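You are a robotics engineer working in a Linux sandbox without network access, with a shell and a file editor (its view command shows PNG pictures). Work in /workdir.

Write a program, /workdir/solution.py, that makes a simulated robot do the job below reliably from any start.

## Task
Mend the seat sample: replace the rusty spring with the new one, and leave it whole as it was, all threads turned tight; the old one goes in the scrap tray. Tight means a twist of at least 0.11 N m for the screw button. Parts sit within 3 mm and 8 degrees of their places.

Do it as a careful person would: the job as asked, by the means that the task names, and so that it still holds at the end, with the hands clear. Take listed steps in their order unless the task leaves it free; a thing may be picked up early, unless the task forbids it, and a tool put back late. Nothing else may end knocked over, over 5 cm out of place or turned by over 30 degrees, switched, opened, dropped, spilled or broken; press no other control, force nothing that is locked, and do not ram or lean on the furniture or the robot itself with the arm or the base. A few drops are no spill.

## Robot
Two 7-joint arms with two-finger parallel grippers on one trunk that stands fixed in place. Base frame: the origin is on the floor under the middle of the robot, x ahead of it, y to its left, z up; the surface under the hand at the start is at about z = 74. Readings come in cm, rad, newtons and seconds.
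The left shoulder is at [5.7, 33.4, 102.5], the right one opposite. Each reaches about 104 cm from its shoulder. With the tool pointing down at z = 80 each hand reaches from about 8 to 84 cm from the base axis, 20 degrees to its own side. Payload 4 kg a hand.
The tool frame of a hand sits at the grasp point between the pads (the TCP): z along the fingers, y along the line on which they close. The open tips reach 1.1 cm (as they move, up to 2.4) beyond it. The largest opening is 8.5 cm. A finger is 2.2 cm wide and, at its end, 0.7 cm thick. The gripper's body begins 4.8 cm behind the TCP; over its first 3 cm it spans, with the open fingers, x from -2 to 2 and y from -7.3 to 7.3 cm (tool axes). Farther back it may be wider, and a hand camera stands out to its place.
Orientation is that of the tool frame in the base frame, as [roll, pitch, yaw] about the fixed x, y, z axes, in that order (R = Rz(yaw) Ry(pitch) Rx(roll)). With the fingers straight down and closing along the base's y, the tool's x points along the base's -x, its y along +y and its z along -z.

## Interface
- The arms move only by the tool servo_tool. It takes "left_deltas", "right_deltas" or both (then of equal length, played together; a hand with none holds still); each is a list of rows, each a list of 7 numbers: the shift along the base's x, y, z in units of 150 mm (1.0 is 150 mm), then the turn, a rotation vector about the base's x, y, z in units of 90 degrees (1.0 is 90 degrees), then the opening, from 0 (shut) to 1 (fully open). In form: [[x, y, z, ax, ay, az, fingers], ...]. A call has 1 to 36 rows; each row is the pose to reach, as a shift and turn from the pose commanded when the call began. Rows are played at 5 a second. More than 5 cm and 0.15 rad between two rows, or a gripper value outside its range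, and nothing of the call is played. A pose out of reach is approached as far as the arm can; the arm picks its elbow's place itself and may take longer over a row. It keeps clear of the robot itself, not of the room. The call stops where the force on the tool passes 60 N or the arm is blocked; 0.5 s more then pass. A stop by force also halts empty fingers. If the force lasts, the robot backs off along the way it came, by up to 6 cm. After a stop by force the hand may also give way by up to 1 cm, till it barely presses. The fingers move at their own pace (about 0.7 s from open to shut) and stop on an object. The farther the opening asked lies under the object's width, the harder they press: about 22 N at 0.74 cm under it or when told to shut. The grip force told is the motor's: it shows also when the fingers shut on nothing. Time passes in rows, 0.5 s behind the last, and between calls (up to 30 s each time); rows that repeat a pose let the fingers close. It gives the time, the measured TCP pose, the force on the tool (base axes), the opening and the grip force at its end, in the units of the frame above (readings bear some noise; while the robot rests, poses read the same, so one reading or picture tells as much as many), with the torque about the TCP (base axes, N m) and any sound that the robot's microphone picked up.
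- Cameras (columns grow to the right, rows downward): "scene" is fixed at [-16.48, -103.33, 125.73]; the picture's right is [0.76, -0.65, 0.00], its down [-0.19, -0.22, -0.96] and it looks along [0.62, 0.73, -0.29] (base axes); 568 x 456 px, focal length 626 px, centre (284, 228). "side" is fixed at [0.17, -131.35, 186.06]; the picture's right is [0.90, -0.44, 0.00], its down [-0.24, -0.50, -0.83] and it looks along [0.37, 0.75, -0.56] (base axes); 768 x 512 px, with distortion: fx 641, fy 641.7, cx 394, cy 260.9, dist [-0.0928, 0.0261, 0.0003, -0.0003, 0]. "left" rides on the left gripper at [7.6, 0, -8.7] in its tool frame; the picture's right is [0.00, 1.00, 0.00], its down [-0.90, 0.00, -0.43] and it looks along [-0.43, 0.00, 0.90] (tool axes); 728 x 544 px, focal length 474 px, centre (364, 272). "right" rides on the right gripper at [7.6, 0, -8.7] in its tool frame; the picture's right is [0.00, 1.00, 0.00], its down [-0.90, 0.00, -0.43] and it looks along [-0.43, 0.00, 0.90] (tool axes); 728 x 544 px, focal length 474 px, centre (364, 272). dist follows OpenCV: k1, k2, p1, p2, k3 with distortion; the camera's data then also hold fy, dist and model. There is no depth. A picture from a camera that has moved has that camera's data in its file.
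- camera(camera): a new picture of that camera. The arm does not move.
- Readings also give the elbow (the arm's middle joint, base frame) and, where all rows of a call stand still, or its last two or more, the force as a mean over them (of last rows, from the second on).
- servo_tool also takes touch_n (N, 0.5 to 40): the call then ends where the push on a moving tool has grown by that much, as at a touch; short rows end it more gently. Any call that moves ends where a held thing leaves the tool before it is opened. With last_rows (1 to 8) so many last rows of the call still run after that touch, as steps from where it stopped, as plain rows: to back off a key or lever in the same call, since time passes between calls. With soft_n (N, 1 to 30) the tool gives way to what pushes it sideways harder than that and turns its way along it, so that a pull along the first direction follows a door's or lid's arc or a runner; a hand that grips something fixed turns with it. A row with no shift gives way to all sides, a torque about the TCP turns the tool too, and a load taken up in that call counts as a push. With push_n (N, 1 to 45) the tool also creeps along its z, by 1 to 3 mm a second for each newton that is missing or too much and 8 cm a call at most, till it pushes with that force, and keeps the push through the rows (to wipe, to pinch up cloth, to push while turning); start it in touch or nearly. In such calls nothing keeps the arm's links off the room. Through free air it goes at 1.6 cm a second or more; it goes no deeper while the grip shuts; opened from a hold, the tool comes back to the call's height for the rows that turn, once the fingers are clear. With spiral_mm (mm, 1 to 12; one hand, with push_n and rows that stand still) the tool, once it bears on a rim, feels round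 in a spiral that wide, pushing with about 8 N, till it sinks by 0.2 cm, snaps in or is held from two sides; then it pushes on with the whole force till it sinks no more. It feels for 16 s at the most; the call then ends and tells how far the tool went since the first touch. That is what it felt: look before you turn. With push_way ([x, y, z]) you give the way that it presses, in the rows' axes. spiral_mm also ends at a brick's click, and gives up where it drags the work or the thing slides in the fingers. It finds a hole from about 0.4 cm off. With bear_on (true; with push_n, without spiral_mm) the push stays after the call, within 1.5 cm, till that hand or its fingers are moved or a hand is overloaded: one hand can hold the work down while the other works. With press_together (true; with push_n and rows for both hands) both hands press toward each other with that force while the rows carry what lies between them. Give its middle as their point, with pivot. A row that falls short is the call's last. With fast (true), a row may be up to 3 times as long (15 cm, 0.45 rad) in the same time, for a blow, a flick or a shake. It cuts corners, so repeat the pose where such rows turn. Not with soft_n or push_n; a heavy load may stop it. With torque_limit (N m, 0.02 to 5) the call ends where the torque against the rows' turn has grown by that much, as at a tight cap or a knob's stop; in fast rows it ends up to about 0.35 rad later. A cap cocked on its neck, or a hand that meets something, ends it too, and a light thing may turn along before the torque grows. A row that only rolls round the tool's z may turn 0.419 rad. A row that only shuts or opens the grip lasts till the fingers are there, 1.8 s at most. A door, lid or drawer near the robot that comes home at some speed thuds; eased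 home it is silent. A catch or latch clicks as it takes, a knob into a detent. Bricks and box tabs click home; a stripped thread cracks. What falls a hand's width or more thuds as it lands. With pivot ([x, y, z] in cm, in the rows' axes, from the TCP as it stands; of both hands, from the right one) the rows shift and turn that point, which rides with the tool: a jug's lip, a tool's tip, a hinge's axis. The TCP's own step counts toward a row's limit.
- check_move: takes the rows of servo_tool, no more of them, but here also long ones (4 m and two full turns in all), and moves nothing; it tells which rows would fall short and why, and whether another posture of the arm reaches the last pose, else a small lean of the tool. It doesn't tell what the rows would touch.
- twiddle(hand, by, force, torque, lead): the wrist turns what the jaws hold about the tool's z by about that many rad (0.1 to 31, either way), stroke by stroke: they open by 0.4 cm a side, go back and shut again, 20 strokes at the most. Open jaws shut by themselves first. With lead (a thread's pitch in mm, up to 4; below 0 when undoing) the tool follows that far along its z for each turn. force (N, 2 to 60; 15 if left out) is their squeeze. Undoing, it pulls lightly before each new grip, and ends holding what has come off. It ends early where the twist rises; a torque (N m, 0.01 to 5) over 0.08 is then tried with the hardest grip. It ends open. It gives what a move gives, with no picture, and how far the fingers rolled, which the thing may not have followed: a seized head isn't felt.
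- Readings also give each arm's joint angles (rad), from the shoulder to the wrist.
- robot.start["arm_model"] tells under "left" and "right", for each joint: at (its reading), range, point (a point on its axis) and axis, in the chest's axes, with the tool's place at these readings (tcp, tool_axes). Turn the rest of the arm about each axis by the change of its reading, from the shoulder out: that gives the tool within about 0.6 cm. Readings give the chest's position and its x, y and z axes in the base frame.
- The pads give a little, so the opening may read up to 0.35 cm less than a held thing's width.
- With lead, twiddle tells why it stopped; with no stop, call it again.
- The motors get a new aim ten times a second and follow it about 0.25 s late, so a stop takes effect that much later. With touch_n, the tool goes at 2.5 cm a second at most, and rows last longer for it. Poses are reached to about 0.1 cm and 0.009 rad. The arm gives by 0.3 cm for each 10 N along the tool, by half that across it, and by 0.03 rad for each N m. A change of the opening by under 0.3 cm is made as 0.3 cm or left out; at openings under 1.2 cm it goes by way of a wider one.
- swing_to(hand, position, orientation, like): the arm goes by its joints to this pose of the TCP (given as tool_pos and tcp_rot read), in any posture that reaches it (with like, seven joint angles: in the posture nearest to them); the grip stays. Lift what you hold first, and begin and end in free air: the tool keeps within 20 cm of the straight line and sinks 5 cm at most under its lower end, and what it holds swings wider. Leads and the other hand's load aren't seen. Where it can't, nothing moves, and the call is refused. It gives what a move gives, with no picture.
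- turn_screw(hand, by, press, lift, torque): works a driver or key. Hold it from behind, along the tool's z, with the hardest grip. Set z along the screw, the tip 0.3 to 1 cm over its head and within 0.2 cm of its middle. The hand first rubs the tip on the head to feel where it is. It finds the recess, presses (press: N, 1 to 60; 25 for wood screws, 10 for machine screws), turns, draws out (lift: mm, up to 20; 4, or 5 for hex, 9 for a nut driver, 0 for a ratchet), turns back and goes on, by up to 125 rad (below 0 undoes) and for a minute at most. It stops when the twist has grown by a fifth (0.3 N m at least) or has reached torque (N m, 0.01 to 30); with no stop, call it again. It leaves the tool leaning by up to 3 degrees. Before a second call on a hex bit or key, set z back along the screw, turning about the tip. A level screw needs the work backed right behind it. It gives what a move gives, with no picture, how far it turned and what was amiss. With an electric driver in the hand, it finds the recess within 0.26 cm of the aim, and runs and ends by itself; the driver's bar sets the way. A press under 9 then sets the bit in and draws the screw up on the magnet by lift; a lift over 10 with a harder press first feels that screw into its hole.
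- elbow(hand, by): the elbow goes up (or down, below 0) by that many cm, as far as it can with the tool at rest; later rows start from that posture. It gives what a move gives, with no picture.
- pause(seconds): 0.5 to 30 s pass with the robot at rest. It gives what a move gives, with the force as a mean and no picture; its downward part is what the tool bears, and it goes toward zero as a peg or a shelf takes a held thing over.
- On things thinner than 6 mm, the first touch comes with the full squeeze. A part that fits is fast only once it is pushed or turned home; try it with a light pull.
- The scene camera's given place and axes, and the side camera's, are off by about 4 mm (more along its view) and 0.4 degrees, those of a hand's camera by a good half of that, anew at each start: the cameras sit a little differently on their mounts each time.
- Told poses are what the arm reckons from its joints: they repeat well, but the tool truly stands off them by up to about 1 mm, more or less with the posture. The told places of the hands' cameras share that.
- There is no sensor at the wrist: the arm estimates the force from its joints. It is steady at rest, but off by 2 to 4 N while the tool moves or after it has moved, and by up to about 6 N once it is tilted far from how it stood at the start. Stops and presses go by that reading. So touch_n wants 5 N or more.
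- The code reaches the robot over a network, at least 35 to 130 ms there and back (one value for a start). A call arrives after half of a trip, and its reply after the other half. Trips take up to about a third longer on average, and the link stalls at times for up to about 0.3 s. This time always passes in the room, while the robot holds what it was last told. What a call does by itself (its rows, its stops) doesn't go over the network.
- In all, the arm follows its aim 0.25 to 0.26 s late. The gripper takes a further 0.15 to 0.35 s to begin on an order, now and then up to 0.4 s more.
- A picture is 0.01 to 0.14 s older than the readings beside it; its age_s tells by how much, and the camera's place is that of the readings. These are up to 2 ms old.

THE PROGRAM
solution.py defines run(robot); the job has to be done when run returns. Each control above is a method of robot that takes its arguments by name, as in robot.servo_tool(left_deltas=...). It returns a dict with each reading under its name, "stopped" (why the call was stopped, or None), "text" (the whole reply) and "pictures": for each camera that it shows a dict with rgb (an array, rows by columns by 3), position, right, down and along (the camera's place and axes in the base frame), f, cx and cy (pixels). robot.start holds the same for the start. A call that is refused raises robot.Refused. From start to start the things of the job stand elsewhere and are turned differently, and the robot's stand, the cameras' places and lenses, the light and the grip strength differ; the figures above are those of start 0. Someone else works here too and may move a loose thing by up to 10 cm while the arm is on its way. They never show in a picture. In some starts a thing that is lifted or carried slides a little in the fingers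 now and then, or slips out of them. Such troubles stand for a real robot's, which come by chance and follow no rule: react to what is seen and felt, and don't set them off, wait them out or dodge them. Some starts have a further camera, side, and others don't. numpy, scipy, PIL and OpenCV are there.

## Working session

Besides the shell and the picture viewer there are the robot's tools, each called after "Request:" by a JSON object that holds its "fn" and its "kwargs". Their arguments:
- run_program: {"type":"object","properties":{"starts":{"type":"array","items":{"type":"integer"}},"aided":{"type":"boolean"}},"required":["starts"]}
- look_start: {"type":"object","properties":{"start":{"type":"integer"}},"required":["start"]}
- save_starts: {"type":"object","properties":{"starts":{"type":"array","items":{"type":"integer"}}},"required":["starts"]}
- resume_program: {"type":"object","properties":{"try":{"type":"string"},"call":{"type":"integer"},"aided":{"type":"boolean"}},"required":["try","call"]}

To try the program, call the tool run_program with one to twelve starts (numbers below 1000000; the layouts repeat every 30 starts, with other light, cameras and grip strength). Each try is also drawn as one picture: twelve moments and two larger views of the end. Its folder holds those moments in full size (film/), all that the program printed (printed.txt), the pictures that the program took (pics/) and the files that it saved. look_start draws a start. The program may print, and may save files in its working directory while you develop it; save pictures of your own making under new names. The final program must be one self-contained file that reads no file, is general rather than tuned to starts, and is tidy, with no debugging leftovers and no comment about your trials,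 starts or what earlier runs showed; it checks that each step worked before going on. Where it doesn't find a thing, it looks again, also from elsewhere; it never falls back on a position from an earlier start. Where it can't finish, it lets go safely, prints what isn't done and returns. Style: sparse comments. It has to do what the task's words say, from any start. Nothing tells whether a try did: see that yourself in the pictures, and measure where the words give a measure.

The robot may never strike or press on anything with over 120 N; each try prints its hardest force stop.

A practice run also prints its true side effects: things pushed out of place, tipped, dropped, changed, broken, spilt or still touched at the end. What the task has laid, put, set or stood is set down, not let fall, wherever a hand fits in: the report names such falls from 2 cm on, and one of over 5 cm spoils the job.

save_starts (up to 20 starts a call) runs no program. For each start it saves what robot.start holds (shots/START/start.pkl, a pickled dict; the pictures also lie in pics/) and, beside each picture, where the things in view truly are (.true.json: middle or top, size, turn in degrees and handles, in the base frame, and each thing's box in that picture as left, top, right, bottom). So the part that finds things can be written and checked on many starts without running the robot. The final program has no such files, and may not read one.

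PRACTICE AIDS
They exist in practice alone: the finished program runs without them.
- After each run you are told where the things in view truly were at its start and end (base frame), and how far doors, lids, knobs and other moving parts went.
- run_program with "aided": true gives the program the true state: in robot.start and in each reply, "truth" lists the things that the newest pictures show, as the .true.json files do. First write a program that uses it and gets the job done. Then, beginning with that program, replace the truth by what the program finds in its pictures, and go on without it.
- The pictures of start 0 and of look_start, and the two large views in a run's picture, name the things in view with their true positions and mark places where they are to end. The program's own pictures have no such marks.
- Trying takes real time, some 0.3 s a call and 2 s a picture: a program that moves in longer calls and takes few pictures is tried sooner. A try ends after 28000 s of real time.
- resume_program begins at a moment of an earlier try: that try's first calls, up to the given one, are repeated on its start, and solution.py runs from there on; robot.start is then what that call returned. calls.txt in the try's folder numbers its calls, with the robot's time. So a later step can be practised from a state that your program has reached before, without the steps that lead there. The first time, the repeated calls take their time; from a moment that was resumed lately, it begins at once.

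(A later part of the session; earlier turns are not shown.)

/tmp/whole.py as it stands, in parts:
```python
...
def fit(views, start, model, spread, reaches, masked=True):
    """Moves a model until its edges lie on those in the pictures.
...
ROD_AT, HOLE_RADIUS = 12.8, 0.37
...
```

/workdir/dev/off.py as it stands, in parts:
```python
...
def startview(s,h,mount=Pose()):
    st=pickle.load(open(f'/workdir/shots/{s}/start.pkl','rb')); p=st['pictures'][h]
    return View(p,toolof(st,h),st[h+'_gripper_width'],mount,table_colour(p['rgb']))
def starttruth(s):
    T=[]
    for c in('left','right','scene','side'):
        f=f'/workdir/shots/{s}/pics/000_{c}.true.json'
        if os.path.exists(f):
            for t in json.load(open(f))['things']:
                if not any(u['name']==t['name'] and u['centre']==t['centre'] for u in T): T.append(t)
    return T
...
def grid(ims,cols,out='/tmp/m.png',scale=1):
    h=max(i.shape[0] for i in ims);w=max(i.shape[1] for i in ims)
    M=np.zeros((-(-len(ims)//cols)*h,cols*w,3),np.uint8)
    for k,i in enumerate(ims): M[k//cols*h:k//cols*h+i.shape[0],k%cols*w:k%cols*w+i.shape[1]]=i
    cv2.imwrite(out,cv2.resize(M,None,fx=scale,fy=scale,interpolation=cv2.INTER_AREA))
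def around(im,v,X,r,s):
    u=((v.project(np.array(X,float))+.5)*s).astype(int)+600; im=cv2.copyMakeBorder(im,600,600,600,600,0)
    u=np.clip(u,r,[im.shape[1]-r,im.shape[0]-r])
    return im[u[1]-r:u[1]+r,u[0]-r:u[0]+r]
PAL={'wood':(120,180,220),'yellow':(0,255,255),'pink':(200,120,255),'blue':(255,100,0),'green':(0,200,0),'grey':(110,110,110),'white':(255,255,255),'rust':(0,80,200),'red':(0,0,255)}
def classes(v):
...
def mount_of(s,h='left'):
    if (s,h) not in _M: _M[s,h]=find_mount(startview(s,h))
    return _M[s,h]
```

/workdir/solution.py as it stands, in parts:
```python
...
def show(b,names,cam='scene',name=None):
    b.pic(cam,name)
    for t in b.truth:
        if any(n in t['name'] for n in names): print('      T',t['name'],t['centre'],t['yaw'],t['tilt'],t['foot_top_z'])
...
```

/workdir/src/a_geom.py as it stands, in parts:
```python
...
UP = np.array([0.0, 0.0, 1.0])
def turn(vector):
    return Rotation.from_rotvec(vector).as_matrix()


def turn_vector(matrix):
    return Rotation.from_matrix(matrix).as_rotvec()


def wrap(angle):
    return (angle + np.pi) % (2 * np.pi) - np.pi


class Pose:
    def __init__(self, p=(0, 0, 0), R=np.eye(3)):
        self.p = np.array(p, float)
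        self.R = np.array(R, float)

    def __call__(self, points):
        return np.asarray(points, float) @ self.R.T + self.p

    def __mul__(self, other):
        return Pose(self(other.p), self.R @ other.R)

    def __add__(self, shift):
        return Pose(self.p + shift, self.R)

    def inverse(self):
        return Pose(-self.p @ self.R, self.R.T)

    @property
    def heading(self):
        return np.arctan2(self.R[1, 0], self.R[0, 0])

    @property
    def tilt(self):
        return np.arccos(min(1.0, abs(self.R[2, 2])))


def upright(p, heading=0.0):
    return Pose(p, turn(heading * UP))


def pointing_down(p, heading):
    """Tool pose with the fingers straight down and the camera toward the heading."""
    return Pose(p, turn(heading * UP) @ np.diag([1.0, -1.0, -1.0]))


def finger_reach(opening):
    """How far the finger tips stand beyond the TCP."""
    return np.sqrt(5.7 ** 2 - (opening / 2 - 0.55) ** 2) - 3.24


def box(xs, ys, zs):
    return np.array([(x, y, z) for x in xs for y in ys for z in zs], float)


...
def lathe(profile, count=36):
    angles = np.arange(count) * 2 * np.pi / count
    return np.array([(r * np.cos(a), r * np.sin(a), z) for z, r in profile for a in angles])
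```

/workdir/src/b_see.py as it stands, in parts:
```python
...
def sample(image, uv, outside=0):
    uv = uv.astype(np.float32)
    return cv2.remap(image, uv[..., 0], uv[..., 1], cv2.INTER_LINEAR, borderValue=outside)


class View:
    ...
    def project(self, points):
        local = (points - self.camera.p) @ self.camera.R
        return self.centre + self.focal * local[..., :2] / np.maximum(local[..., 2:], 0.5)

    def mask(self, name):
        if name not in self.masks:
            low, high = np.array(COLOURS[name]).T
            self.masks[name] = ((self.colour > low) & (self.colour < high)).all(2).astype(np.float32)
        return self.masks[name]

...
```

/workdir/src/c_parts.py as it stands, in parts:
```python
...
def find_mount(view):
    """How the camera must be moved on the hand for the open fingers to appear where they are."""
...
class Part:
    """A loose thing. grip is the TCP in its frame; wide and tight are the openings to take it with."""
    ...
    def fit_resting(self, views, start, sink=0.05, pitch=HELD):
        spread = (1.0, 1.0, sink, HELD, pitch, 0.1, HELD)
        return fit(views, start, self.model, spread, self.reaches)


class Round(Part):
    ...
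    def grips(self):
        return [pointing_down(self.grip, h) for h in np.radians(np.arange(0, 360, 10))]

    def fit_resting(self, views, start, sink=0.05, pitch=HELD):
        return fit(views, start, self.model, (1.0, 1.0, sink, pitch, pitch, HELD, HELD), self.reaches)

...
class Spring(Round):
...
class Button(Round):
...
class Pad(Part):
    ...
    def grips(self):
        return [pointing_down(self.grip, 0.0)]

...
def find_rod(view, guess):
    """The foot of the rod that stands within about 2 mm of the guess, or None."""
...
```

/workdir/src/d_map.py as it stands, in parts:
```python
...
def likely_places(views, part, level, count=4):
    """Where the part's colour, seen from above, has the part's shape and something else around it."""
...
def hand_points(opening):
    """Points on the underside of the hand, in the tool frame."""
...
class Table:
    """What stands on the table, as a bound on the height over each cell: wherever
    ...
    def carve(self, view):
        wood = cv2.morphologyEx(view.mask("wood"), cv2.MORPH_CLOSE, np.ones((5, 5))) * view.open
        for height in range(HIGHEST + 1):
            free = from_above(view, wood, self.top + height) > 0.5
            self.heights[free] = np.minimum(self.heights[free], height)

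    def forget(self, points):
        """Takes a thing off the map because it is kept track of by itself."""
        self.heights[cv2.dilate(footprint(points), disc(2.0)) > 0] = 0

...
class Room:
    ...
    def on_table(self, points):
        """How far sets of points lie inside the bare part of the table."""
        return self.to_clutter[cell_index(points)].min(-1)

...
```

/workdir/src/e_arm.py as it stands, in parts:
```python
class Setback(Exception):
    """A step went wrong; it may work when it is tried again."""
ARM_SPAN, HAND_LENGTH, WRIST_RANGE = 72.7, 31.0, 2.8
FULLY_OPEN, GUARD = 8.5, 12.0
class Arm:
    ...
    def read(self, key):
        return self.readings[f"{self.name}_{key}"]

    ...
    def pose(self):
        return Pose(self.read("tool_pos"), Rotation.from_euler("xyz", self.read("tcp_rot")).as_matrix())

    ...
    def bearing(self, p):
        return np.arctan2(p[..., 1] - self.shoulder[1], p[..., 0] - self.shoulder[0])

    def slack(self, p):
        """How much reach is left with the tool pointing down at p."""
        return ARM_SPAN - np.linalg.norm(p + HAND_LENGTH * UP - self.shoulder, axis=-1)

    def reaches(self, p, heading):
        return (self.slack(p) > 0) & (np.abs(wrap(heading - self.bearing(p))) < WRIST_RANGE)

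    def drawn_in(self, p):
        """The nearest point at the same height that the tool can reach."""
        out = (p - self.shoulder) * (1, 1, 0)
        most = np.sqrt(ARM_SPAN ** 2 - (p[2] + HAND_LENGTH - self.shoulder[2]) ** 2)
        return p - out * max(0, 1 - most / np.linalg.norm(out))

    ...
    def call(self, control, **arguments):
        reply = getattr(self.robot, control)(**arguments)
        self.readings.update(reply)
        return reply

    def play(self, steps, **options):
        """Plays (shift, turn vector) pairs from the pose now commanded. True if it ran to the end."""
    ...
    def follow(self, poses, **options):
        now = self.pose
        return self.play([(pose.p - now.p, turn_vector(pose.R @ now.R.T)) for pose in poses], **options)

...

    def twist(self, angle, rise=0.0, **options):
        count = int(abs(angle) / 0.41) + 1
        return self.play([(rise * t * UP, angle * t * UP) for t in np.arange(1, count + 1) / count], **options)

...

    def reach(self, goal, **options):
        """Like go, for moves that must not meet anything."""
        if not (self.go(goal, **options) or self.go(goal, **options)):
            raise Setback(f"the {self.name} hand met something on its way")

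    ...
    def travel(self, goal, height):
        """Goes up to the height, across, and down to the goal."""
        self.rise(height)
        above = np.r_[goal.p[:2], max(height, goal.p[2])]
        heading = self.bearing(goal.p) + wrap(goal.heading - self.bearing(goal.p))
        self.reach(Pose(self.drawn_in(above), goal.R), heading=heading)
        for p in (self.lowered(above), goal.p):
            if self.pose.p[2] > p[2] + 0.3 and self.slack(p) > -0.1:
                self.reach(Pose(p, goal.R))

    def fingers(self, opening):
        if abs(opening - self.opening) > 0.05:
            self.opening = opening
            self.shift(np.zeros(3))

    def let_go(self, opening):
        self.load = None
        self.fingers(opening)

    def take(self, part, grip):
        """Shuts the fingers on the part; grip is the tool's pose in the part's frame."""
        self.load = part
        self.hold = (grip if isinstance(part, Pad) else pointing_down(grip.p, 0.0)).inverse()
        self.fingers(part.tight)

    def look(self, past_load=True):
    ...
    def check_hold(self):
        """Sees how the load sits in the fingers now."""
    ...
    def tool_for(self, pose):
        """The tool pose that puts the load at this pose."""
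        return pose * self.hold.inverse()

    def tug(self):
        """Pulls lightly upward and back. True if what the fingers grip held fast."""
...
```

```bash
cd /workdir && python3 - <<'EOF'
s=open('src/e_arm.py').read()
i=s.index('    def twist('); j=s.index('    def reach(')
s=s[:i]+'''    def swivel(self):
        """The elbow's angle and distance outward from the upright plane through shoulder and wrist."""
        to_wrist = self.pose((0, 0, -HAND_LENGTH)) - self.shoulder
        across = np.cross(UP, to_wrist) / np.linalg.norm(to_wrist[:2])
        top = np.cross(to_wrist, across) / np.linalg.norm(to_wrist)
        elbow = self.read("elbow") - self.shoulder
        return self.side * np.arctan2(elbow @ across, elbow @ top), self.side * elbow @ across

    def free_roll(self, way):
        """The elbow swings along with a roll; this much roll keeps it from swinging out into the room."""
        return 2 * np.pi if self.side * way > 0 else max(1.1, 1.1 - 5 * self.swivel()[0])

    def mind_elbow(self, inward=np.pi):
        angle, distance = self.swivel()
        if distance > 3 or angle < -inward:
            self.call("elbow", hand=self.name, by=30)

    def twist(self, angle, rise=0.0, **options):
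        """Rolls about the upright and rises meanwhile. True if it ran to the end."""
        left = 1.0
        while left * abs(angle) > 0.01:
            share = min(left, self.free_roll(angle) / abs(angle))
            count = int(share * abs(angle) / 0.41) + 1
            if not self.play([(rise * t * UP, angle * t * UP) for t in share * ramp(count)], **options):
                return False
            left -= share
            self.mind_elbow()
        return True

    def go(self, goal, step=3.5, heading=None, **options):
        """Moves in a straight line, turning to the given heading if any. True if it got there."""
        start, first = self.pose, self.heading
        sweep = wrap(goal.heading - first) if heading is None else heading - first
        lean = turn_vector(start.R.T @ turn(-sweep * UP) @ goal.R)
        count = 1 + int(max(np.linalg.norm(goal.p - start.p) / step, (abs(sweep) + np.linalg.norm(lean)) / 0.125))
        poses = [Pose(start.p + t * (goal.p - start.p), turn(t * sweep * UP) @ start.R @ turn(t * lean))
                 for t in ramp(count)]
        while poses:
            rows = int(min(36, count * min(2.8, self.free_roll(sweep)) / max(abs(sweep), 0.01)))
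            if not self.follow(poses[:rows], **options):
                return False
            poses = poses[rows:]
            if heading is not None:
                self.mind_elbow(inward=0.6)
        return True

'''+s[j:]
s=s.replace('''        self.rise(height)
        above = np.r_[goal.p[:2], max(height, goal.p[2])]
        heading = self.bearing(goal.p) + wrap(goal.heading - self.bearing(goal.p))
        self.reach(Pose(self.drawn_in(above), goal.R), heading=heading)
''','''        heading = self.bearing(goal.p) + np.clip(wrap(goal.heading - self.bearing(goal.p)), -2.9, 2.9)
        if np.linalg.norm((goal.p - self.pose.p)[:2]) < 0.6 and abs(heading - self.heading) < 0.03:
            return self.reach(goal)
        goal = Pose(goal.p, turn((heading - goal.heading) * UP) @ goal.R)
        above = np.r_[goal.p[:2], max(height, goal.p[2])]
        self.rise(height)
        self.reach(Pose(self.drawn_in(above), goal.R), heading=heading)
''')
open('src/e_arm.py','w').write(s)
s=open('src/a_geom.py').read()
s=s.replace('''class Pose:''','''def ramp(count):
    return np.arange(1, count + 1) / count


class Pose:''')
open('src/a_geom.py','w').write(s)
EOF
cat > src/f_job.py <<'EOF'

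CRUISE, PEEK, TRIES = 25.5, 10.0, 5
# Places to look from: arm, shift from the sample along the base's x and y, height over the table, heading.
LOOKOUTS = [(0, -4, 14, 33, 1.57), (0, -15, -4, 36, 1.57), (0, -16, 20, 36, 2.6), (0, -3, 22, 31, -1.57),
            (1, -16, -24, 36, -2.6), (1, -6, -18, 32, -1.57)]


def wiggle(pose, drop, radius, sway, count):
    """Poses that sink while circling and swaying, to find a way past an edge."""
    poses = []
    for k, t in enumerate(ramp(count)):
        size = min(1.0, 6 * (1 - t))
        poses.append(pose * upright((size * radius * np.cos(k * 1.05), size * radius * np.sin(k * 1.05), -drop * t),
                                    size * sway * np.sin(k * 0.45)))
    return poses


class Job:
    def __init__(self, robot):
        readings = dict(robot.start)
        self.arms = self.left, self.right = Arm(robot, "left", readings), Arm(robot, "right", readings)
        self.table = Table()
        self.pads = [Pad("felt pad", "grey", 12.2, 1.2), Pad("firm foam pad", "blue", 13.4, 1.8),
                     Pad("soft foam pad", "pink", 15.2, 1.6), Pad("cover pad", "yellow", 16.8, 1.8, 0.56)]
        self.buttons = [Button("right button", -1), Button("left button", 1)]
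        self.rusty, self.spring = Spring("rusty spring", "rust"), Spring("new spring", "grey")
        self.tray = Part("scrap tray", "red", TRAY)
        self.parts = self.pads + self.buttons + [self.rusty, self.spring, self.tray]
        self.fitted = self.pads + self.buttons + [self.rusty]
        self.sample, self.slot, self.stack = None, None, None

    def steps(self):
        steps = [("look the job over", self.survey, ())]
        steps += [(f"take off the {part.name}", self.remove_button, (part,)) for part in self.buttons]
        steps += [(f"take off the {part.name}", self.remove_pad, (part,)) for part in self.pads[::-1]]
        steps += [("scrap the rusty spring", self.scrap_rusty, ()), ("fit the new spring", self.fit_spring, ())]
        steps += [(f"put back the {part.name}", self.fit_pad, (part,)) for part in self.pads]
        steps += [(f"screw on the {part.name}", self.fit_button, (part,)) for part in self.buttons[::-1]]
        return steps

    def work(self):
        steps = self.steps()
        while steps and self.persist(*steps[0]):
            steps.pop(0)
        self.withdraw()
        if steps:
            print("Not done:", "; ".join(title for title, _, _ in steps))

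    def persist(self, title, step, arguments):
        for _ in range(TRIES):
            try:
                self.free_hands()
                step(*arguments)
                return True
            except (Setback, self.left.robot.Refused) as trouble:
                print(f"Trying to {title}: {trouble}")
        return False

    # Getting about

    def height(self, over_table):
        return self.table.top + over_table

    def travel(self, arm, goal):
        for other in self.arms:
            if other is not arm:
                self.rest(other)
        arm.travel(goal, self.height(CRUISE))

    def rest(self, arm):
        place = arm.shoulder + (30, -arm.side, 8)
        if np.linalg.norm(arm.pose.p - place) > 3:
            heading = np.clip(arm.heading, -2.6, 2.6)
            arm.travel(pointing_down(place, heading), self.height(CRUISE))

    def free_hands(self):
        for arm in self.arms:
            if arm.load:
                self.set_down(arm, self.free_spot(arm, arm.load, arm.pose.p))

    def withdraw(self):
        for step in (self.free_hands, lambda: self.rest(self.left), lambda: self.rest(self.right)):
            try:
                step()
            except (Setback, self.left.robot.Refused) as trouble:
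                print(f"Withdrawing: {trouble}")

    # Looking

    def calibrate(self, arm):
        arm.fingers(FULLY_OPEN)
        arm.mind_elbow(inward=0.3)
        for shift in (-3 * UP, (-5, 0, 6), (0, 4 * arm.side, 0)):
            arm.mount = Pose()
            arm.mount = find_mount(arm.look())
            if arm.mount:
                return arm.look()
            arm.reach(arm.pose + shift)
        raise Setback(f"the {arm.name} camera does not show the fingers clearly")

    def lookouts(self, centre):
        for k, x, y, z, heading in LOOKOUTS:
            arm = self.arms[k]
            self.travel(arm, pointing_down(arm.drawn_in(np.r_[centre[:2] + (x, y), self.height(z)]), heading))
            view = arm.look()
            self.table.carve(view)
            yield view

    def taken(self, part, pose):
        """Whether a look-alike that is accounted for stands at this pose."""
        others = [p.pose.p for p in self.parts if p is not part and p.pose and type(p) is type(part) is Button]
        if part is self.spring:
            others = [self.sample((x, 0, 0)) for x in SLOTS if x != self.slot]
        return any(np.linalg.norm((pose.p - p)[:2]) < 2 for p in others)

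    def recognise(self, views, part, levels=(0.0,), sink=0.05):
        """Finds the part where it was thought to be or else anywhere at these levels over the table."""
        def starts():
            if part.pose:
                yield part.pose
            for level in levels:
                yield from likely_places(views, part, self.height(level))

        for start in starts():
            if isinstance(part, Pad) and np.cos(start.heading - (part.pose.heading if part.pose else np.pi / 2)) < 0:
                start = start * upright((0, 0, 0), np.pi)
            found = part.fit_resting(views, start, sink)
            if found.match > (0.45 if part is self.tray else 0.65) and found.seen > 0.3 \
                    and not self.taken(part, found.pose):
                part.pose = found.pose
                return True
        return False

    def search(self, part, levels=(0.0,), sink=0.05):
        centre = self.sample.p if self.sample else np.array([60.0, 10.0])
        if not any(self.recognise([view], part, levels, sink) for view in self.lookouts(centre)):
            raise Setback(f"the {part.name} is nowhere to be seen")

    def top_pad(self):
        return ([None] + [pad for pad in self.pads if pad in self.fitted])[-1]

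    def place_sample(self, pose):
        self.sample = upright(np.r_[pose.p[:2], self.table.top], pose.heading)
        for part in self.fitted:
            if isinstance(part, Pad):
                part.pose = self.sample + part.level * UP
            elif isinstance(part, Button):
                part.pose = self.sample * Pose((part.end * ROD_AT, 0, COVER_TOP))
            elif self.slot is not None:
                part.pose = self.sample * Pose((self.slot, 0, SLAT_TOP))

    def inspect(self):
        """Looks along the sample from above and finds it anew, by its rods if they are bare."""
        pad = self.top_pad()
        for _ in range(3):
            before = self.sample
            self.travel(self.left, before * pointing_down((6.5, 0, 31.5), 0.0))
            view = self.left.look()
            if pad:
                if not self.recognise([view], pad, (pad.level,)):
                    self.search(pad, (pad.level,))
                outline = pad.pose
            else:
                blocks = fit([view], before, block_model, (1, 1, 0.05, HELD, HELD, 0.05, HELD), (30, 15, 8, 4, 3))
                if blocks.match < 0.4:
                    raise Setback("the edge blocks are not where they were")
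                outline = blocks.pose
            self.place_sample(outline)
            if np.linalg.norm(self.sample.p - before.p) < 1.5:
                break
        if not any(button in self.fitted for button in self.buttons):
            near, far = (find_rod(view, self.sample((x, 0, 0))) for x in (ROD_AT, -ROD_AT))
            if near is not None:
                far = self.sample((-ROD_AT, 0, 0)) if far is None else far
                self.place_sample(upright(near, np.arctan2(*(near - far)[1::-1])) * Pose((-ROD_AT, 0, 0)))
        if pad:
            pad.pose = outline
        return view

    def survey(self):
        views = [self.calibrate(arm) for arm in self.arms]
        cover = self.pads[-1]
        if not self.recognise(views, cover, (cover.level,), sink=0.5):
            self.search(cover, (cover.level,), sink=0.5)
        self.table.top = cover.pose.p[2] - cover.level
        self.place_sample(cover.pose)
        views.append(self.inspect())
        for view in views:
            self.table.carve(view)
        for part in (self.spring, self.tray):
            if not any(self.recognise([view], part) for view in views):
                self.search(part)
        for points in (self.sample(BOARD), self.spring.pose(self.spring.solid), self.tray.pose(TRAY)):
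            self.table.forget(points)
        self.feel_table()

    def feel_table(self):
        """Touches a bare spot with the shut fingers to learn the table's height."""
        arm = self.left
        spot = self.free_spot(arm, self.buttons[1], self.sample.p)
        arm.fingers(0.0)
        self.travel(arm, spot * pointing_down((0, 0, finger_reach(0) + 2.5), 0.0))
        arm.go(arm.pose + -4 * UP, step=0.15, touch_n=6)
        felt = arm.pose.p[2] - finger_reach(0)
        arm.reach(arm.pose + 6 * UP)
        arm.fingers(FULLY_OPEN)
        if abs(felt - self.table.top) > 1.2:
            raise Setback("the table was not felt where it was seen")
        for part in self.parts:
            part.pose = part.pose and part.pose + (felt - self.table.top) * UP
        self.table.top = felt
        self.place_sample(self.sample)

    # Planning

    def room(self, without, reserved=()):
        fixed = [BOARD, SLAT] + BLOCKS + [ROD + (x, 0, 0) for x in (ROD_AT, -ROD_AT)]
        fixed += [self.spring.solid + (x, 0, SLAT_TOP) for x in SLOTS if x != self.slot]
        loose = [part.pose(part.solid) for part in self.parts if part.pose and part is not without]
        return self.table.room([self.sample(solid) for solid in fixed] + loose + list(reserved))

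    def free_spot(self, arm, part, near, reserved=()):
        """A place on the table, close to near, with room for the part and for the hand."""
        room = self.room(part, reserved)
        places = CELLS[::2, ::2][room.to_clutter[::2, ::2] > 2]
        places = np.c_[places, np.full(len(places), self.table.top)]
        if isinstance(part, Pad):
            headings = self.sample.heading - np.radians(np.arange(-15, 106, 15))
            rim = box(np.linspace(-14.8, 14.8, 15), (-2.75, 2.75), (0,))
        else:
            headings, rim = np.radians(np.arange(-150, 181, 30)), lathe([(0, part.solid[:, 0].max())], 12)
        best, best_score = None, -np.inf
        for heading in headings:
            laid = upright((0, 0, 0), heading)
            tool = laid * pointing_down(part.grip, 0.0)
            gap = room.on_table(places[:, None] + laid(rim))
            hand = room.around(places[:, None] + tool(hand_points(part.wide)))
            score = (np.minimum(gap, 4.5) + 1.5 * np.minimum(hand, 2.5) - 0.3 * abs(heading - arm.heading)
                     - 0.05 * np.linalg.norm((places - near)[:, :2], axis=1))
            score[(gap < 0.7) | (hand < 0.7) | ~arm.reaches(places + tool.p + 1.5 * PEEK * UP, heading)] = -np.inf
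            if len(score) and score.max() > best_score:
                best, best_score = laid + places[np.argmax(score)], score.max()
        if best is None:
            raise Setback(f"there is no room to put the {part.name} down")
        return best

    def best_grip(self, arm, part, pose):
        """The grip on the part at this pose that leaves the hand the most room."""
        room, points = self.room(part), hand_points(part.wide)
        scores = {}
        for grip in part.grips():
            tool = pose * grip
            if arm.reaches(tool.p, tool.heading):
                heading = arm.bearing(tool.p) + wrap(tool.heading - arm.bearing(tool.p))
                scores[grip] = min(room.around(tool(points)), 2.5) - 0.2 * abs(heading - arm.heading)
        if not scores:
            raise Setback(f"the {part.name} is out of reach")
        return max(scores, key=scores.get)

    def arm_for(self, button):
        return max(self.arms, key=lambda arm: arm.slack(self.sample((button.end * ROD_AT, 0, CRUISE))))

    # Handling

    def locate(self, arm, part):
        """Looks at the part from close above, wherever it is now. Returns the grip to take it with."""
        for _ in range(4):
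            if part.pose:
                before = part.pose
                grip = self.best_grip(arm, part, before)
                self.travel(arm, before * grip + (PEEK + 2.5 * isinstance(part, Pad)) * UP)
                if self.recognise([arm.look()], part, {0.0, before.p[2] - self.table.top}):
                    if np.linalg.norm(part.pose.p - before.p) < 1.5:
                        return grip
                    continue
            self.search(part)
        raise Setback(f"the {part.name} does not stay put")

    def pick(self, arm, part, grip):
        arm.fingers(part.wide)
        self.travel(arm, part.pose * grip + (part.height + 1.0) * UP)
        arm.reach(part.pose * grip, step=0.5, touch_n=GUARD)
        found = part.fit_resting([arm.look()], part.pose)
        if found.match < 0.4 or np.linalg.norm((found.pose * grip).p - arm.pose.p) > 0.7:
            raise Setback(f"the {part.name} is not between the fingers")
        part.pose = found.pose
        arm.go(part.pose * grip)
        arm.take(part, grip)
        rise = ROD_TOP + 1 - part.level if part in self.fitted and isinstance(part, Pad) else 2.0
        arm.reach(arm.pose + rise * UP, step=0.5, touch_n=GUARD)
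        if part in self.fitted:
            self.fitted.remove(part)

    def fetch(self, arm, part):
        self.pick(arm, part, self.locate(arm, part))

    def set_down(self, arm, goal, hover=2.0):
        part = arm.load
        self.travel(arm, arm.tool_for(goal + hover * UP))
        arm.check_hold()
        arm.reach(arm.tool_for(goal + 0.4 * UP), step=0.5, touch_n=GUARD)
        arm.go(arm.tool_for(goal + -0.1 * UP), step=0.15, touch_n=6)
        self.release(arm, goal)
        arm.rise(arm.pose.p[2] + PEEK)
        if not self.recognise([arm.look()], part, ()) or np.linalg.norm(part.pose.p - goal.p) > 1.5:
            raise Setback(f"the {part.name} is not where it was put")

    def release(self, arm, pose):
        part = arm.load
        arm.let_go(part.wide)
        part.pose = pose
        arm.reach(arm.pose + (part.height + 1.0) * UP)

    # Buttons

    def beside_rod(self, button):
        return self.sample * pointing_down((button.end * ROD_AT, 4.0, CRUISE), -np.pi / 2)

    def sight_rod(self, view, button):
        """Where the button's rod stands, as this camera sees it."""
        cover = self.pads[-1]
        found = cover.fit_resting([view], cover.pose)
        if found.match < 0.6:
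            raise Setback("the sample is not where it was")
        return upright(np.r_[found.pose.p[:2], self.table.top], found.pose.heading)((button.end * ROD_AT, 0, 0))

    def regrip(self, arm, button, rod, turns_left, way):
        """Lets go of the button, rolls back for a full stroke the given way and takes it again."""
        arm.let_go(button.wide)
        arm.twist(arm.bearing(rod) - way * WRIST_RANGE - arm.heading)
        foot = rod + (COVER_TOP + PITCH * np.clip(turns_left, 0, THREAD_TURNS)) * UP
        arm.go(pointing_down(foot + button.grip, arm.heading))
        arm.take(button, pointing_down(button.grip, 0.0))

    def unscrew(self, arm, button):
        self.travel(arm, self.beside_rod(button))
        rod = self.sight_rod(arm.look(), button)
        grip = pointing_down(rod + COVER_TOP * UP + button.grip, arm.bearing(rod) - WRIST_RANGE)
        arm.fingers(button.wide)
        self.travel(arm, grip + 2.5 * UP)
        arm.reach(grip, step=0.5, touch_n=GUARD)
        turns, stroke = 0.0, WRIST_RANGE / np.pi
        for _ in range(12):
            self.regrip(arm, button, rod, turns, 1)
            arm.twist(2 * WRIST_RANGE, PITCH * np.clip(THREAD_TURNS - turns, 0, stroke))
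            turns += stroke
            if not arm.tug():
                arm.reach(arm.pose + 2 * UP, step=0.5, touch_n=GUARD)
                self.fitted.remove(button)
                return
        arm.let_go(button.wide)
        raise Setback(f"the {button.name} does not come off")

    def remove_button(self, button):
        arm = self.arm_for(button)
        self.stack = self.stack or self.free_spot(self.left, self.pads[-1], self.sample.p)
        if button in self.fitted:
            self.unscrew(arm, button)
        else:
            self.fetch(arm, button)
        stack = self.stack(box((-15, 15), (-4, 4), (0, 7)))
        self.set_down(arm, self.free_spot(arm, button, button.pose.p, [stack]))

    def start_thread(self, arm, button):
        """Sets the button on its rod and turns it till the thread holds. Returns the rod and the turns made."""
        for attempt in range(4):
            self.travel(arm, self.beside_rod(button))
            view = arm.check_hold()
            if arm.hold.tilt > 0.04 or abs(arm.hold.p[0]) > 0.2:
                raise Setback(f"the {button.name} has shifted in the fingers")
            rough = self.sight_rod(view, button)
            rod = find_rod(view, rough)
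            rod = rough if rod is None else rod
            seat = upright(rod + (COVER_TOP + PITCH * THREAD_TURNS) * UP, arm.heading)
            arm.reach(arm.tool_for(seat + 1.2 * UP))
            arm.reach(arm.tool_for(seat + 0.4 * UP))
            arm.follow([arm.tool_for(pose) for pose in wiggle(seat + 0.3 * UP, 0.45, 0.05 + 0.05 * attempt, 0, 12)])
            if attempt:
                arm.twist(arm.bearing(rod) + WRIST_RANGE - arm.heading)
            angle = arm.bearing(rod) - WRIST_RANGE - arm.heading
            arm.twist(angle, PITCH * angle / (2 * np.pi))
            arm.shift(0.12 * UP)
            if arm.tug():
                return rod, -angle / (2 * np.pi)
        raise Setback(f"the {button.name} does not take the thread")

    def fit_button(self, button):
        arm = self.arm_for(button)
        self.fetch(arm, button)
        rod, turns = self.start_thread(arm, button)
        self.fitted.append(button)
        for _ in range(12):
            self.regrip(arm, button, rod, THREAD_TURNS - turns, -1)
            before, sink = arm.heading, PITCH * np.clip(THREAD_TURNS - turns, 0, WRIST_RANGE / np.pi)
            ran_on = arm.twist(-2 * WRIST_RANGE, -sink, torque_limit=0.4)
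            turns += (before - arm.heading) / (2 * np.pi)
            if turns > THREAD_TURNS + (0.8 if ran_on else -0.5):
                break
        arm.let_go(button.wide)
        arm.twist(arm.bearing(rod) + arm.side * 1.5 - arm.heading)
        arm.go(pointing_down(rod + COVER_TOP * UP + button.grip, arm.heading))
        tight = any(arm.call("twiddle", hand=arm.name, by=6.0, force=25, torque=0.45, lead=1.0)["stopped"]
                    for _ in range(3))
        arm.opening = arm.width
        arm.fingers(button.wide + 0.5)
        arm.rise(self.height(CRUISE))
        self.place_sample(self.sample)
        if not tight:
            raise Setback(f"the {button.name} does not come tight")

    # Pads

    def remove_pad(self, pad):
        if pad in self.fitted:
            self.inspect()
            self.pick(self.left, pad, pad.grips()[0])
        else:
            self.fetch(self.left, pad)
        self.set_down(self.left, self.stack + (COVER_TOP - pad.level - pad.height) * UP)

    def thread_pad(self, pad):
        """Brings the held pad's holes over the rods and works it down past their shoulders."""
        arm = self.left
        self.travel(arm, arm.tool_for(self.sample + (ROD_TOP + 2.0) * UP))
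        arm.check_hold()
        for attempt in range(4):
            arm.reach(arm.tool_for(self.sample + (ROD_TOP + 0.8) * UP))
            arm.reach(arm.tool_for(self.sample + (ROD_TOP + 0.3) * UP))
            arm.go(arm.tool_for(self.sample + (ROD_SHOULDER + 0.35) * UP), step=0.3, touch_n=GUARD)
            size = min(attempt + 1, 2.5)
            poses = wiggle(self.sample + (ROD_SHOULDER + 0.3) * UP, 1.25, 0.06 * size, 0.003 * size, 36)
            arm.follow([arm.tool_for(pose) for pose in poses], touch_n=GUARD)
            arm.check_hold()
            holes = (arm.pose * arm.hold)(box((ROD_AT, -ROD_AT), (0,), (0,)))
            if holes[:, 2].max() < self.height(ROD_SHOULDER - 0.4):
                return
        arm.reach(arm.tool_for(self.sample + (ROD_TOP + 2.0) * UP), step=0.5)
        raise Setback(f"the {pad.name} does not go onto the rods")

    def fit_pad(self, pad):
        arm, seat = self.left, self.sample + pad.level * UP
        self.fetch(arm, pad)
        self.thread_pad(pad)
        arm.go(arm.tool_for(seat + 0.3 * UP), step=0.4, touch_n=GUARD)
        arm.go(arm.tool_for(seat + -0.1 * UP), step=0.15, touch_n=6)
        self.release(arm, seat)
        self.fitted.append(pad)
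        found = pad.fit_resting([self.inspect()], pad.pose, sink=0.5, pitch=0.05)
        if abs(found.pose.p[2] - seat.p[2]) > 0.5 or found.pose.tilt > 0.025:
            raise Setback(f"the {pad.name} has not gone all the way down")

    # Springs

    def find_rusty(self):
        view = self.inspect()
        tops = [self.sample(box((x - 1, x, x + 1), (-1, 0, 1), (SLAT_TOP + self.rusty.height,))) for x in SLOTS]
        rust = sample(view.mask("rust"), view.project(np.array(tops))).mean(1)
        if rust.max() < 0.4:
            raise Setback("none of the springs looks rusty")
        self.slot = SLOTS[np.argmax(rust)]
        self.place_sample(self.sample)

    def scrap_rusty(self):
        arm = self.left
        if self.slot is None:
            self.find_rusty()
        self.fetch(arm, self.rusty)
        for _ in range(3):
            before = self.tray.pose
            grip = self.best_grip(arm, self.rusty, before + 2.5 * UP)
            peek = before * grip * Pose((-4, 0, -PEEK - 3))
            self.travel(arm, Pose(arm.drawn_in(peek.p), peek.R))
            if not self.recognise([arm.look()], self.tray):
                self.search(self.tray)
            if np.linalg.norm(self.tray.pose.p - before.p) < 2:
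                break
        self.set_down(arm, upright(self.tray.pose((0, 0, TRAY_FLOOR)), (before * grip).heading), hover=3.5)

    def fit_spring(self):
        arm, spring = self.left, self.spring
        self.fetch(arm, spring)
        seat = self.sample * Pose((self.slot, 0, SLAT_TOP))
        seat = upright(seat.p, (seat * self.best_grip(arm, spring, seat)).heading)
        self.travel(arm, arm.tool_for(seat + (spring.height + 1) * UP))
        arm.check_hold()
        for radius in (0.05, 0.15, 0.25, 0.35):
            arm.reach(arm.tool_for(seat + (PEG_TOP - SLAT_TOP + 0.5) * UP), step=0.5, touch_n=GUARD)
            arm.follow([arm.tool_for(pose) for pose in wiggle(seat + 1.1 * UP, 0.5, radius, 0, 14)], touch_n=GUARD)
            arm.go(arm.tool_for(seat + -0.1 * UP), step=0.15, touch_n=6)
            arm.check_hold()
            if (arm.pose * arm.hold).p[2] < seat.p[2] + 0.4:
                break
        else:
            raise Setback("the new spring does not go onto its peg")
        self.release(arm, seat)
        found = spring.fit_resting([self.inspect()], seat)
        if found.match < 0.5 or np.linalg.norm(found.pose.p - self.sample((self.slot, 0, SLAT_TOP))) > 0.3:
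            raise Setback("the new spring is not on its peg")
        self.fitted.append(spring)


def run(robot):
    Job(robot).work()
EOF
cat > dev/wrap.py <<'EOF'


# ---- development wrapper
import builtins as _b, pickle as _pk, time as _t, os as _os, traceback as _tb
np.set_printoptions(precision=2,suppress=True,linewidth=250)
_T0=_t.time(); _N=[0]; _TRUTH={}; _PIC=[None]
def _log(*a):
    with open('log.txt','a') as f: _b.print(*a,file=f)
def print(*a):
    _b.print(*a); _log('PRINT',*a)
_call=Arm.call
def _c(self,control,**kw):
    try: r=_call(self,control,**kw)
    except Exception as e:
        _N[0]+=0; _log('REFUSED',control,e); raise
    _N[0]+=1; h=self.name; L=self.readings
    rows=kw.get(h+'_deltas'); opt={k:v for k,v in kw.items() if not k.endswith('deltas') and k not in('hand','camera')}
    if control=='camera':
        _PIC[0]=_N[0]; _log(f"#{_N[0]} pic {h}")
        _pk.dump(dict(cam={k:v for k,v in r['pictures'][h].items() if k!='rgb'},tool=(self.pose.p,self.pose.R),width=self.width,mount=self.mount and (self.mount.p,self.mount.R),wood=self.wood,hand=h,truth=r.get('truth'),hold=self.load and (self.load.name,self.hold.p,self.hold.R)),open(f'v{_N[0]}.pkl','wb'))
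    else:
        d=f"n={len(rows)} d={np.array(rows[-1][:3])*15} a={np.array(rows[-1][3:6])*np.pi/2} o={rows[-1][6]*8.5:.1f}" if rows else control
        _log(f"#{_N[0]}[{L['time']:.0f}|{_t.time()-_T0:.0f}] {h[0]} {d} {opt or ''} -> {self.pose.p} h={self.heading:.2f} q7={self.read('joint angles')[6]:.2f} el={self.read('elbow')[1]:.0f} F={self.read('force')} Tz={self.read('torque')[2]} w={self.width} gf={self.read('gripper_force')}",'STOP' if r.get('stopped') else '')
        extra=[l for l in r['text'].split('\n') if l and not l.startswith(('time','left_','right_','chest','hardest','stops so far','left joints allow','right joints allow'))]
        if extra: _log('     ~',' | '.join(extra)[:260])
    if control=='camera':
        for t in r.get('truth') or []:
            k=t['name']; v=(tuple(t['centre']),t['yaw'],t['tilt']); S=_TRUTH.setdefault(k,set())
            if v not in S and k not in('frame block',) and 'card' not in k:
                if _N[0]>6 or 'spring' in k or 'cover' in k: _log('     T',k,*v,t['foot_top_z'][0])
                S.add(v)
    return r
Arm.call=_c
def _trace(cls,name,show):
    f=getattr(cls,name) if cls else globals()[name]
    def g(*a,**k):
        r=f(*a,**k); _log('    ',name,show(r,*a,**k)); return r
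    setattr(cls,name,g) if cls else globals().__setitem__(name,g)
def _ps(P): return f"{P.p} h={np.degrees(P.heading):.2f} tilt={np.degrees(P.tilt):.2f}" if P else 'None'
for _cls in(Part,Round): _trace(_cls,'fit_resting',lambda r,s,v,st,*a,**k:f"{s.name} {_ps(r.pose)} moved={r.pose.p-st.p} m={r.match:.2f} s={r.seen:.2f}")
for _cls in(Pad,Round): _trace(_cls,'fit_held',lambda r,s,v,st,*a,**k:f"{s.name} hold={(v.tool.inverse()*r.pose).p} rot={np.degrees(turn_vector((v.tool.inverse()*r.pose).R@np.diag([1,-1,-1])))} world={_ps(r.pose)} m={r.match:.2f} s={r.seen:.2f}")
_trace(None,'find_rod',lambda r,v,g:f"{r} moved={None if r is None else r-g}")
_trace(None,'find_mount',lambda r,v:r and f"{r.p} {turn_vector(r.R)*1000}")
_trace(Job,'free_spot',lambda r,s,a,p,*x:f"{p.name} {_ps(r)} rel={r.p-s.sample.p}")
_trace(Job,'inspect',lambda r,s:_ps(s.sample))
_trace(Job,'feel_table',lambda r,s:s.table.top)
_trace(Arm,'tug',lambda r,s:r)
def _save(job,path):
    robot=job.left.robot
    for a in job.arms: a.robot=None
    pics=job.left.readings.pop('pictures',None)
    def enc(o):
        if isinstance(o,Pose): return ('Pose',o.p,o.R)
        if isinstance(o,Part): return ('Part',o.name)
        if isinstance(o,list): return ('list',[enc(x) for x in o])
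        return ('raw',o)
    skip=('arms','left','right','table','pads','buttons','parts','rusty','spring','tray')
    st=dict(job={k:enc(v) for k,v in job.__dict__.items() if k not in skip},table=job.table.__dict__,n=_N[0],arm_model=job.left.readings['arm_model'],
        parts={p.name:{k:enc(v) for k,v in p.__dict__.items() if k not in('solid','grip','wide','tight','colour','height','level')} for p in job.parts},
        arms=[{k:enc(getattr(a,k)) for k in('opening','mount','wood','load','hold')} for a in job.arms])
    _pk.dump(st,open(path,'wb'))
    for a in job.arms: a.robot=robot
def _load(robot,path):
    st=_pk.load(open(path,'rb')); robot.start.setdefault('arm_model',st['arm_model']); job=Job(robot)
    def dec(e):
        if e[0]=='Pose': return Pose(e[1],e[2])
        if e[0]=='Part': return [p for p in job.parts if p.name==e[1]][0]
        if e[0]=='list': return [dec(x) for x in e[1]]
        return e[1]
    for k,v in st['job'].items(): setattr(job,k,dec(v))
    job.table.__dict__.update(st['table']); _N[0]=st['n']
    for p in job.parts:
        for k,v in st['parts'][p.name].items(): setattr(p,k,dec(v))
    for a,d in zip(job.arms,st['arms']):
        for k,v in d.items(): setattr(a,k,dec(v))
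    return job
_persist=Job.persist
def _p(self,title,step,arguments):
    k=[s[0] for s in _steps(self)].index(title)
    _log(f'==== step {k} {title} at call {_N[0]}'); _save(self,f'state{k}.pkl')
    return _persist(self,title,step,arguments)
Job.persist=_p
_steps=Job.steps
Job.steps=lambda self:_steps(self)[FIRST:LAST]
def run(robot):
    job=_load(robot,f'/workdir/runs/{STATE}/state{FIRST}.pkl') if STATE else Job(robot)
    try: EXPERIMENT(job) if EXPERIMENT else job.work()
    except Exception:
        _log(_tb.format_exc()); _b.print(_tb.format_exc()[-600:])
    _log('END',_N[0],job.left.readings['time'],_t.time()-_T0)
EOF
cat > dev/build.py <<'EOF'
"""build.py final | dev [last] | resume RUN first [last] ; env EXP=file adds an experiment"""
import sys,glob,os
src=''.join(open(f).read() for f in sorted(glob.glob('/workdir/src/[a-y]_*.py')))
a=sys.argv[1:]
if a[0]!='final':
    state,first,last=(None,0,int(a[1]) if len(a)>1 else None) if a[0]=='dev' else (a[1],int(a[2]),int(a[3]) if len(a)>3 else None)
    src+=f'\nSTATE,FIRST,LAST,EXPERIMENT={state!r},{first},{last},None\n'+open('/workdir/dev/wrap.py').read()
    if os.environ.get('EXP'): src+=open(os.environ['EXP']).read()
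    if state: os.system(f"grep '==== step {first} ' /workdir/runs/{state}/log.txt")
compile(src,'solution.py','exec'); open('/workdir/solution.py','w').write(src); print(len(src.split('\n')),'lines')
EOF
sed -i "s/'grey':(110,110,110),'white':(255,255,255)/'grey':(200,200,200)/" dev/off.py
cat > /tmp/t.py <<'EOF'
exec(open('/workdir/dev/off.py').read())
import time
class Rb: pass
ims=[]
for s in range(30):
    st=pickle.load(open(f'shots/{s}/start.pkl','rb')); r=Rb(); r.start=st; job=Job(r); t0=time.time()
    views=[startview(s,h,mount_of(s,h)) for h in('left','right')]
    T=starttruth(s); c=[t for t in T if t['name']=='cover pad'][0]['centre']; n=[t['centre'] for t in T if t['name']=='spring' and t['centre'][2]<78]
    cover=job.pads[-1]; ok=job.recognise(views,cover,(cover.level,),sink=.5)
    if not ok: print(s,'no cover'); continue
    top=cover.pose.p[2]-cover.level; job.table.top=top; job.place_sample(cover.pose)
    for v in views: job.table.carve(v)
    a=any(job.recognise([v],job.spring) for v in views); b=any(job.recognise([v],job.tray) for v in views)
    job.table.forget(job.sample(BOARD))
    for p in(job.spring,job.tray):
        if p.pose: job.table.forget(p.pose(p.solid))
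    st['left_tcp_rot']=[np.pi,0,np.pi/2]; job.left.readings.update({'left_tcp_rot':[np.pi,0,np.pi/2],'left_joint angles':[0,0,0,0,0,0,-1.9]})
    try:
        S=job.free_spot(job.left,cover,job.sample.p); res=[S(box((-15,15),(-4,4),(0,7)))]; B=[]
        for bt in job.buttons:
            P=job.free_spot(job.arm_for(bt),bt,bt.pose.p,res); B.append(P); bt.pose=P
    except Setback as e: print(s,e); continue
    print(s,(job.sample.p[:2]-c[:2]).round(1),round(top,1),a and (job.spring.pose.p[:2]-n[0][:2]).round(1),b and (job.tray.pose.p-job.sample.p)[:2].round(1),'stack',(S.p-job.sample.p)[:2].round(),round(np.degrees(S.heading)),[(P.p-job.sample.p)[:2].round() for P in B],round(time.time()-t0,1))
    room=job.room(None,res); im=np.dstack([np.clip(job.table.heights*8,0,255)]*3).astype(np.uint8); im[room.to_clutter>0]=(60,120,60); im[(room.to_taller[0]<0)&(job.table.heights==0)]=(0,0,255)
    ims.append(im[20:150,50:270][::-1,::-1])
grid(ims,6,scale=1.2)
EOF
python3 /tmp/t.py
```

```text
0 [0.1 0.1] 73.7 [0.1 0.2] [-12.  -27.6] stack [-14.   0.] 90 [array([  1., -26.]), array([-14.,  22.])] 1.0
1 [0. 0.] 73.7 [-0.  0.] [-11.9 -26.8] stack [-14.  -2.] 90 [array([  0., -26.]), array([-10.,  26.])] 1.0
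2 [0.1 0.1] 73.9 [ 0.2 -0. ] [-11.9 -27.4] stack [-15.  -1.] 90 [array([  1., -26.]), array([ 0., 28.])] 0.9
3 [-0.2  0. ] 73.9 [-0.1  0.1] [-11.7 -26.9] stack [-11.  21.] 91 [array([-15., -14.]), array([-16.,  -6.])] 1.0
4 no cover
5 [-0.1  0.2] 73.9 [-0.   0.1] [-11.8 -27.2] stack [-13.   0.] 90 [array([-16., -40.]), array([-17.,  31.])] 0.9
6 [0.1 3.5] 74.0 False [-11.5 -30.5] stack [-14.  -0.] 90 [array([-11.,  22.]), array([-17.,  28.])] 1.0
7 [-0.  -0.1] 74.0 [ 0.  -0.1] [-12.1 -27. ] stack [-13.  -0.] 90 [array([  3., -28.]), array([-11.,  22.])] 1.4
8 [-0.1 -0. ] 74.1 [-0. -0.] [-11.5 -26.9] stack [-13.  -0.] 90 [array([  1., -28.]), array([-0., 29.])] 1.4
9 [-0.  0.] 73.9 [0. 0.] [-11.8 -27. ] stack [-12.  20.] 90 [array([  1., -26.]), array([-13., -11.])] 1.3
10 [-0.4 -0.1] 74.1 [-0.2 -0.2] [-11.5 -26.9] stack [-13.  -0.] 92 [array([  1., -30.]), array([-13.,  21.])] 1.2
11 no cover
12 [-0.1  0.1] 73.9 [-0.   0.1] [-11.6 -27. ] stack [-14.  -2.] 90 [array([  1., -26.]), array([-8., 26.])] 1.5
13 [ 0. -0.] 73.9 [0.1 0. ] [-12.2 -26.8] stack [-3. 27.] 15 [array([  0., -25.]), array([17., 21.])] 1.6
14 [0.1 0. ] 73.8 [0.1 0. ] [-11.9 -26.9] stack [ 6. 26.] 0 [array([  0., -28.]), array([-14.,   7.])] 1.6
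15 no cover
16 [0.1 0.1] 73.8 [-8.4  1.8] [-11.9 -27.2] stack [-14.   0.] 90 [array([  0., -26.]), array([-11.,  22.])] 1.4
17 [0.1 0.1] 73.7 [0.1 0.1] [-11.9 -27. ] stack [-15.  -1.] 90 [array([  1., -26.]), array([-6., 28.])] 1.3
18 [-0.1  0.1] 74.0 [0.1 0. ] [-11.6 -27.2] stack [-0. 25.] -1 [array([-16., -13.]), array([-13.,  -1.])] 1.1
19 [0.2 0.1] 73.8 [0.2 0. ] [-11.9 -27.2] stack [ 5. 25.] 0 [array([  1., -27.]), array([-14.,   1.])] 1.0
20 [0.5 0.3] 73.2 [0.2 0.2] [-12.1 -27.5] stack [-19.  19.] 90 [array([-16., -13.]), array([-13.,  -3.])] 1.1
21 [-0.1  0. ] 74.0 [ 0. -0.] [-11.9 -26.9] stack [ 7. 25.] -15 [array([ -0., -26.]), array([-13.,  10.])] 1.2
22 [-0.1 -0. ] 74.0 [0. 0.] [-11.9 -27.3] stack [-13.  21.] 60 [array([-13., -12.]), array([-13.,  -1.])] 1.1
23 no cover
24 [-0. -0.] 73.9 [ 0.1 -0. ] [-11.8 -26.9] stack [-9. 23.] 75 [array([-15., -13.]), array([-13.,  -3.])] 1.1
25 [0. 0.] 73.8 [0.1 0. ] [-11.6 -27. ] stack [-15.  -3.] 90 [array([  0., -26.]), array([-10.,  25.])] 1.2
26 [-0.1  0.1] 74.1 [0.1 0.1] [-11.8 -26.8] stack [-8. 18.] 90 [array([  1., -26.]), array([-13.,  -6.])] 1.1
27 [-0.  -0.2] 73.9 [ 0.  -0.3] [-12.2 -26.8] stack [-13.  -0.] 90 [array([  1., -28.]), array([-11.,  22.])] 1.3
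28 [-0.  0.] 74.0 [ 0.1 -0. ] [-12.  -27.1] stack [-13.   0.] 91 [array([  2., -28.]), array([-15.,  28.])] 1.0
29 [0.1 0. ] 73.7 [ 0. -0.] [-12.  -26.9] stack [ 4. 25.] -15 [array([-16., -13.]), array([-14.,   1.])] 1.2
```

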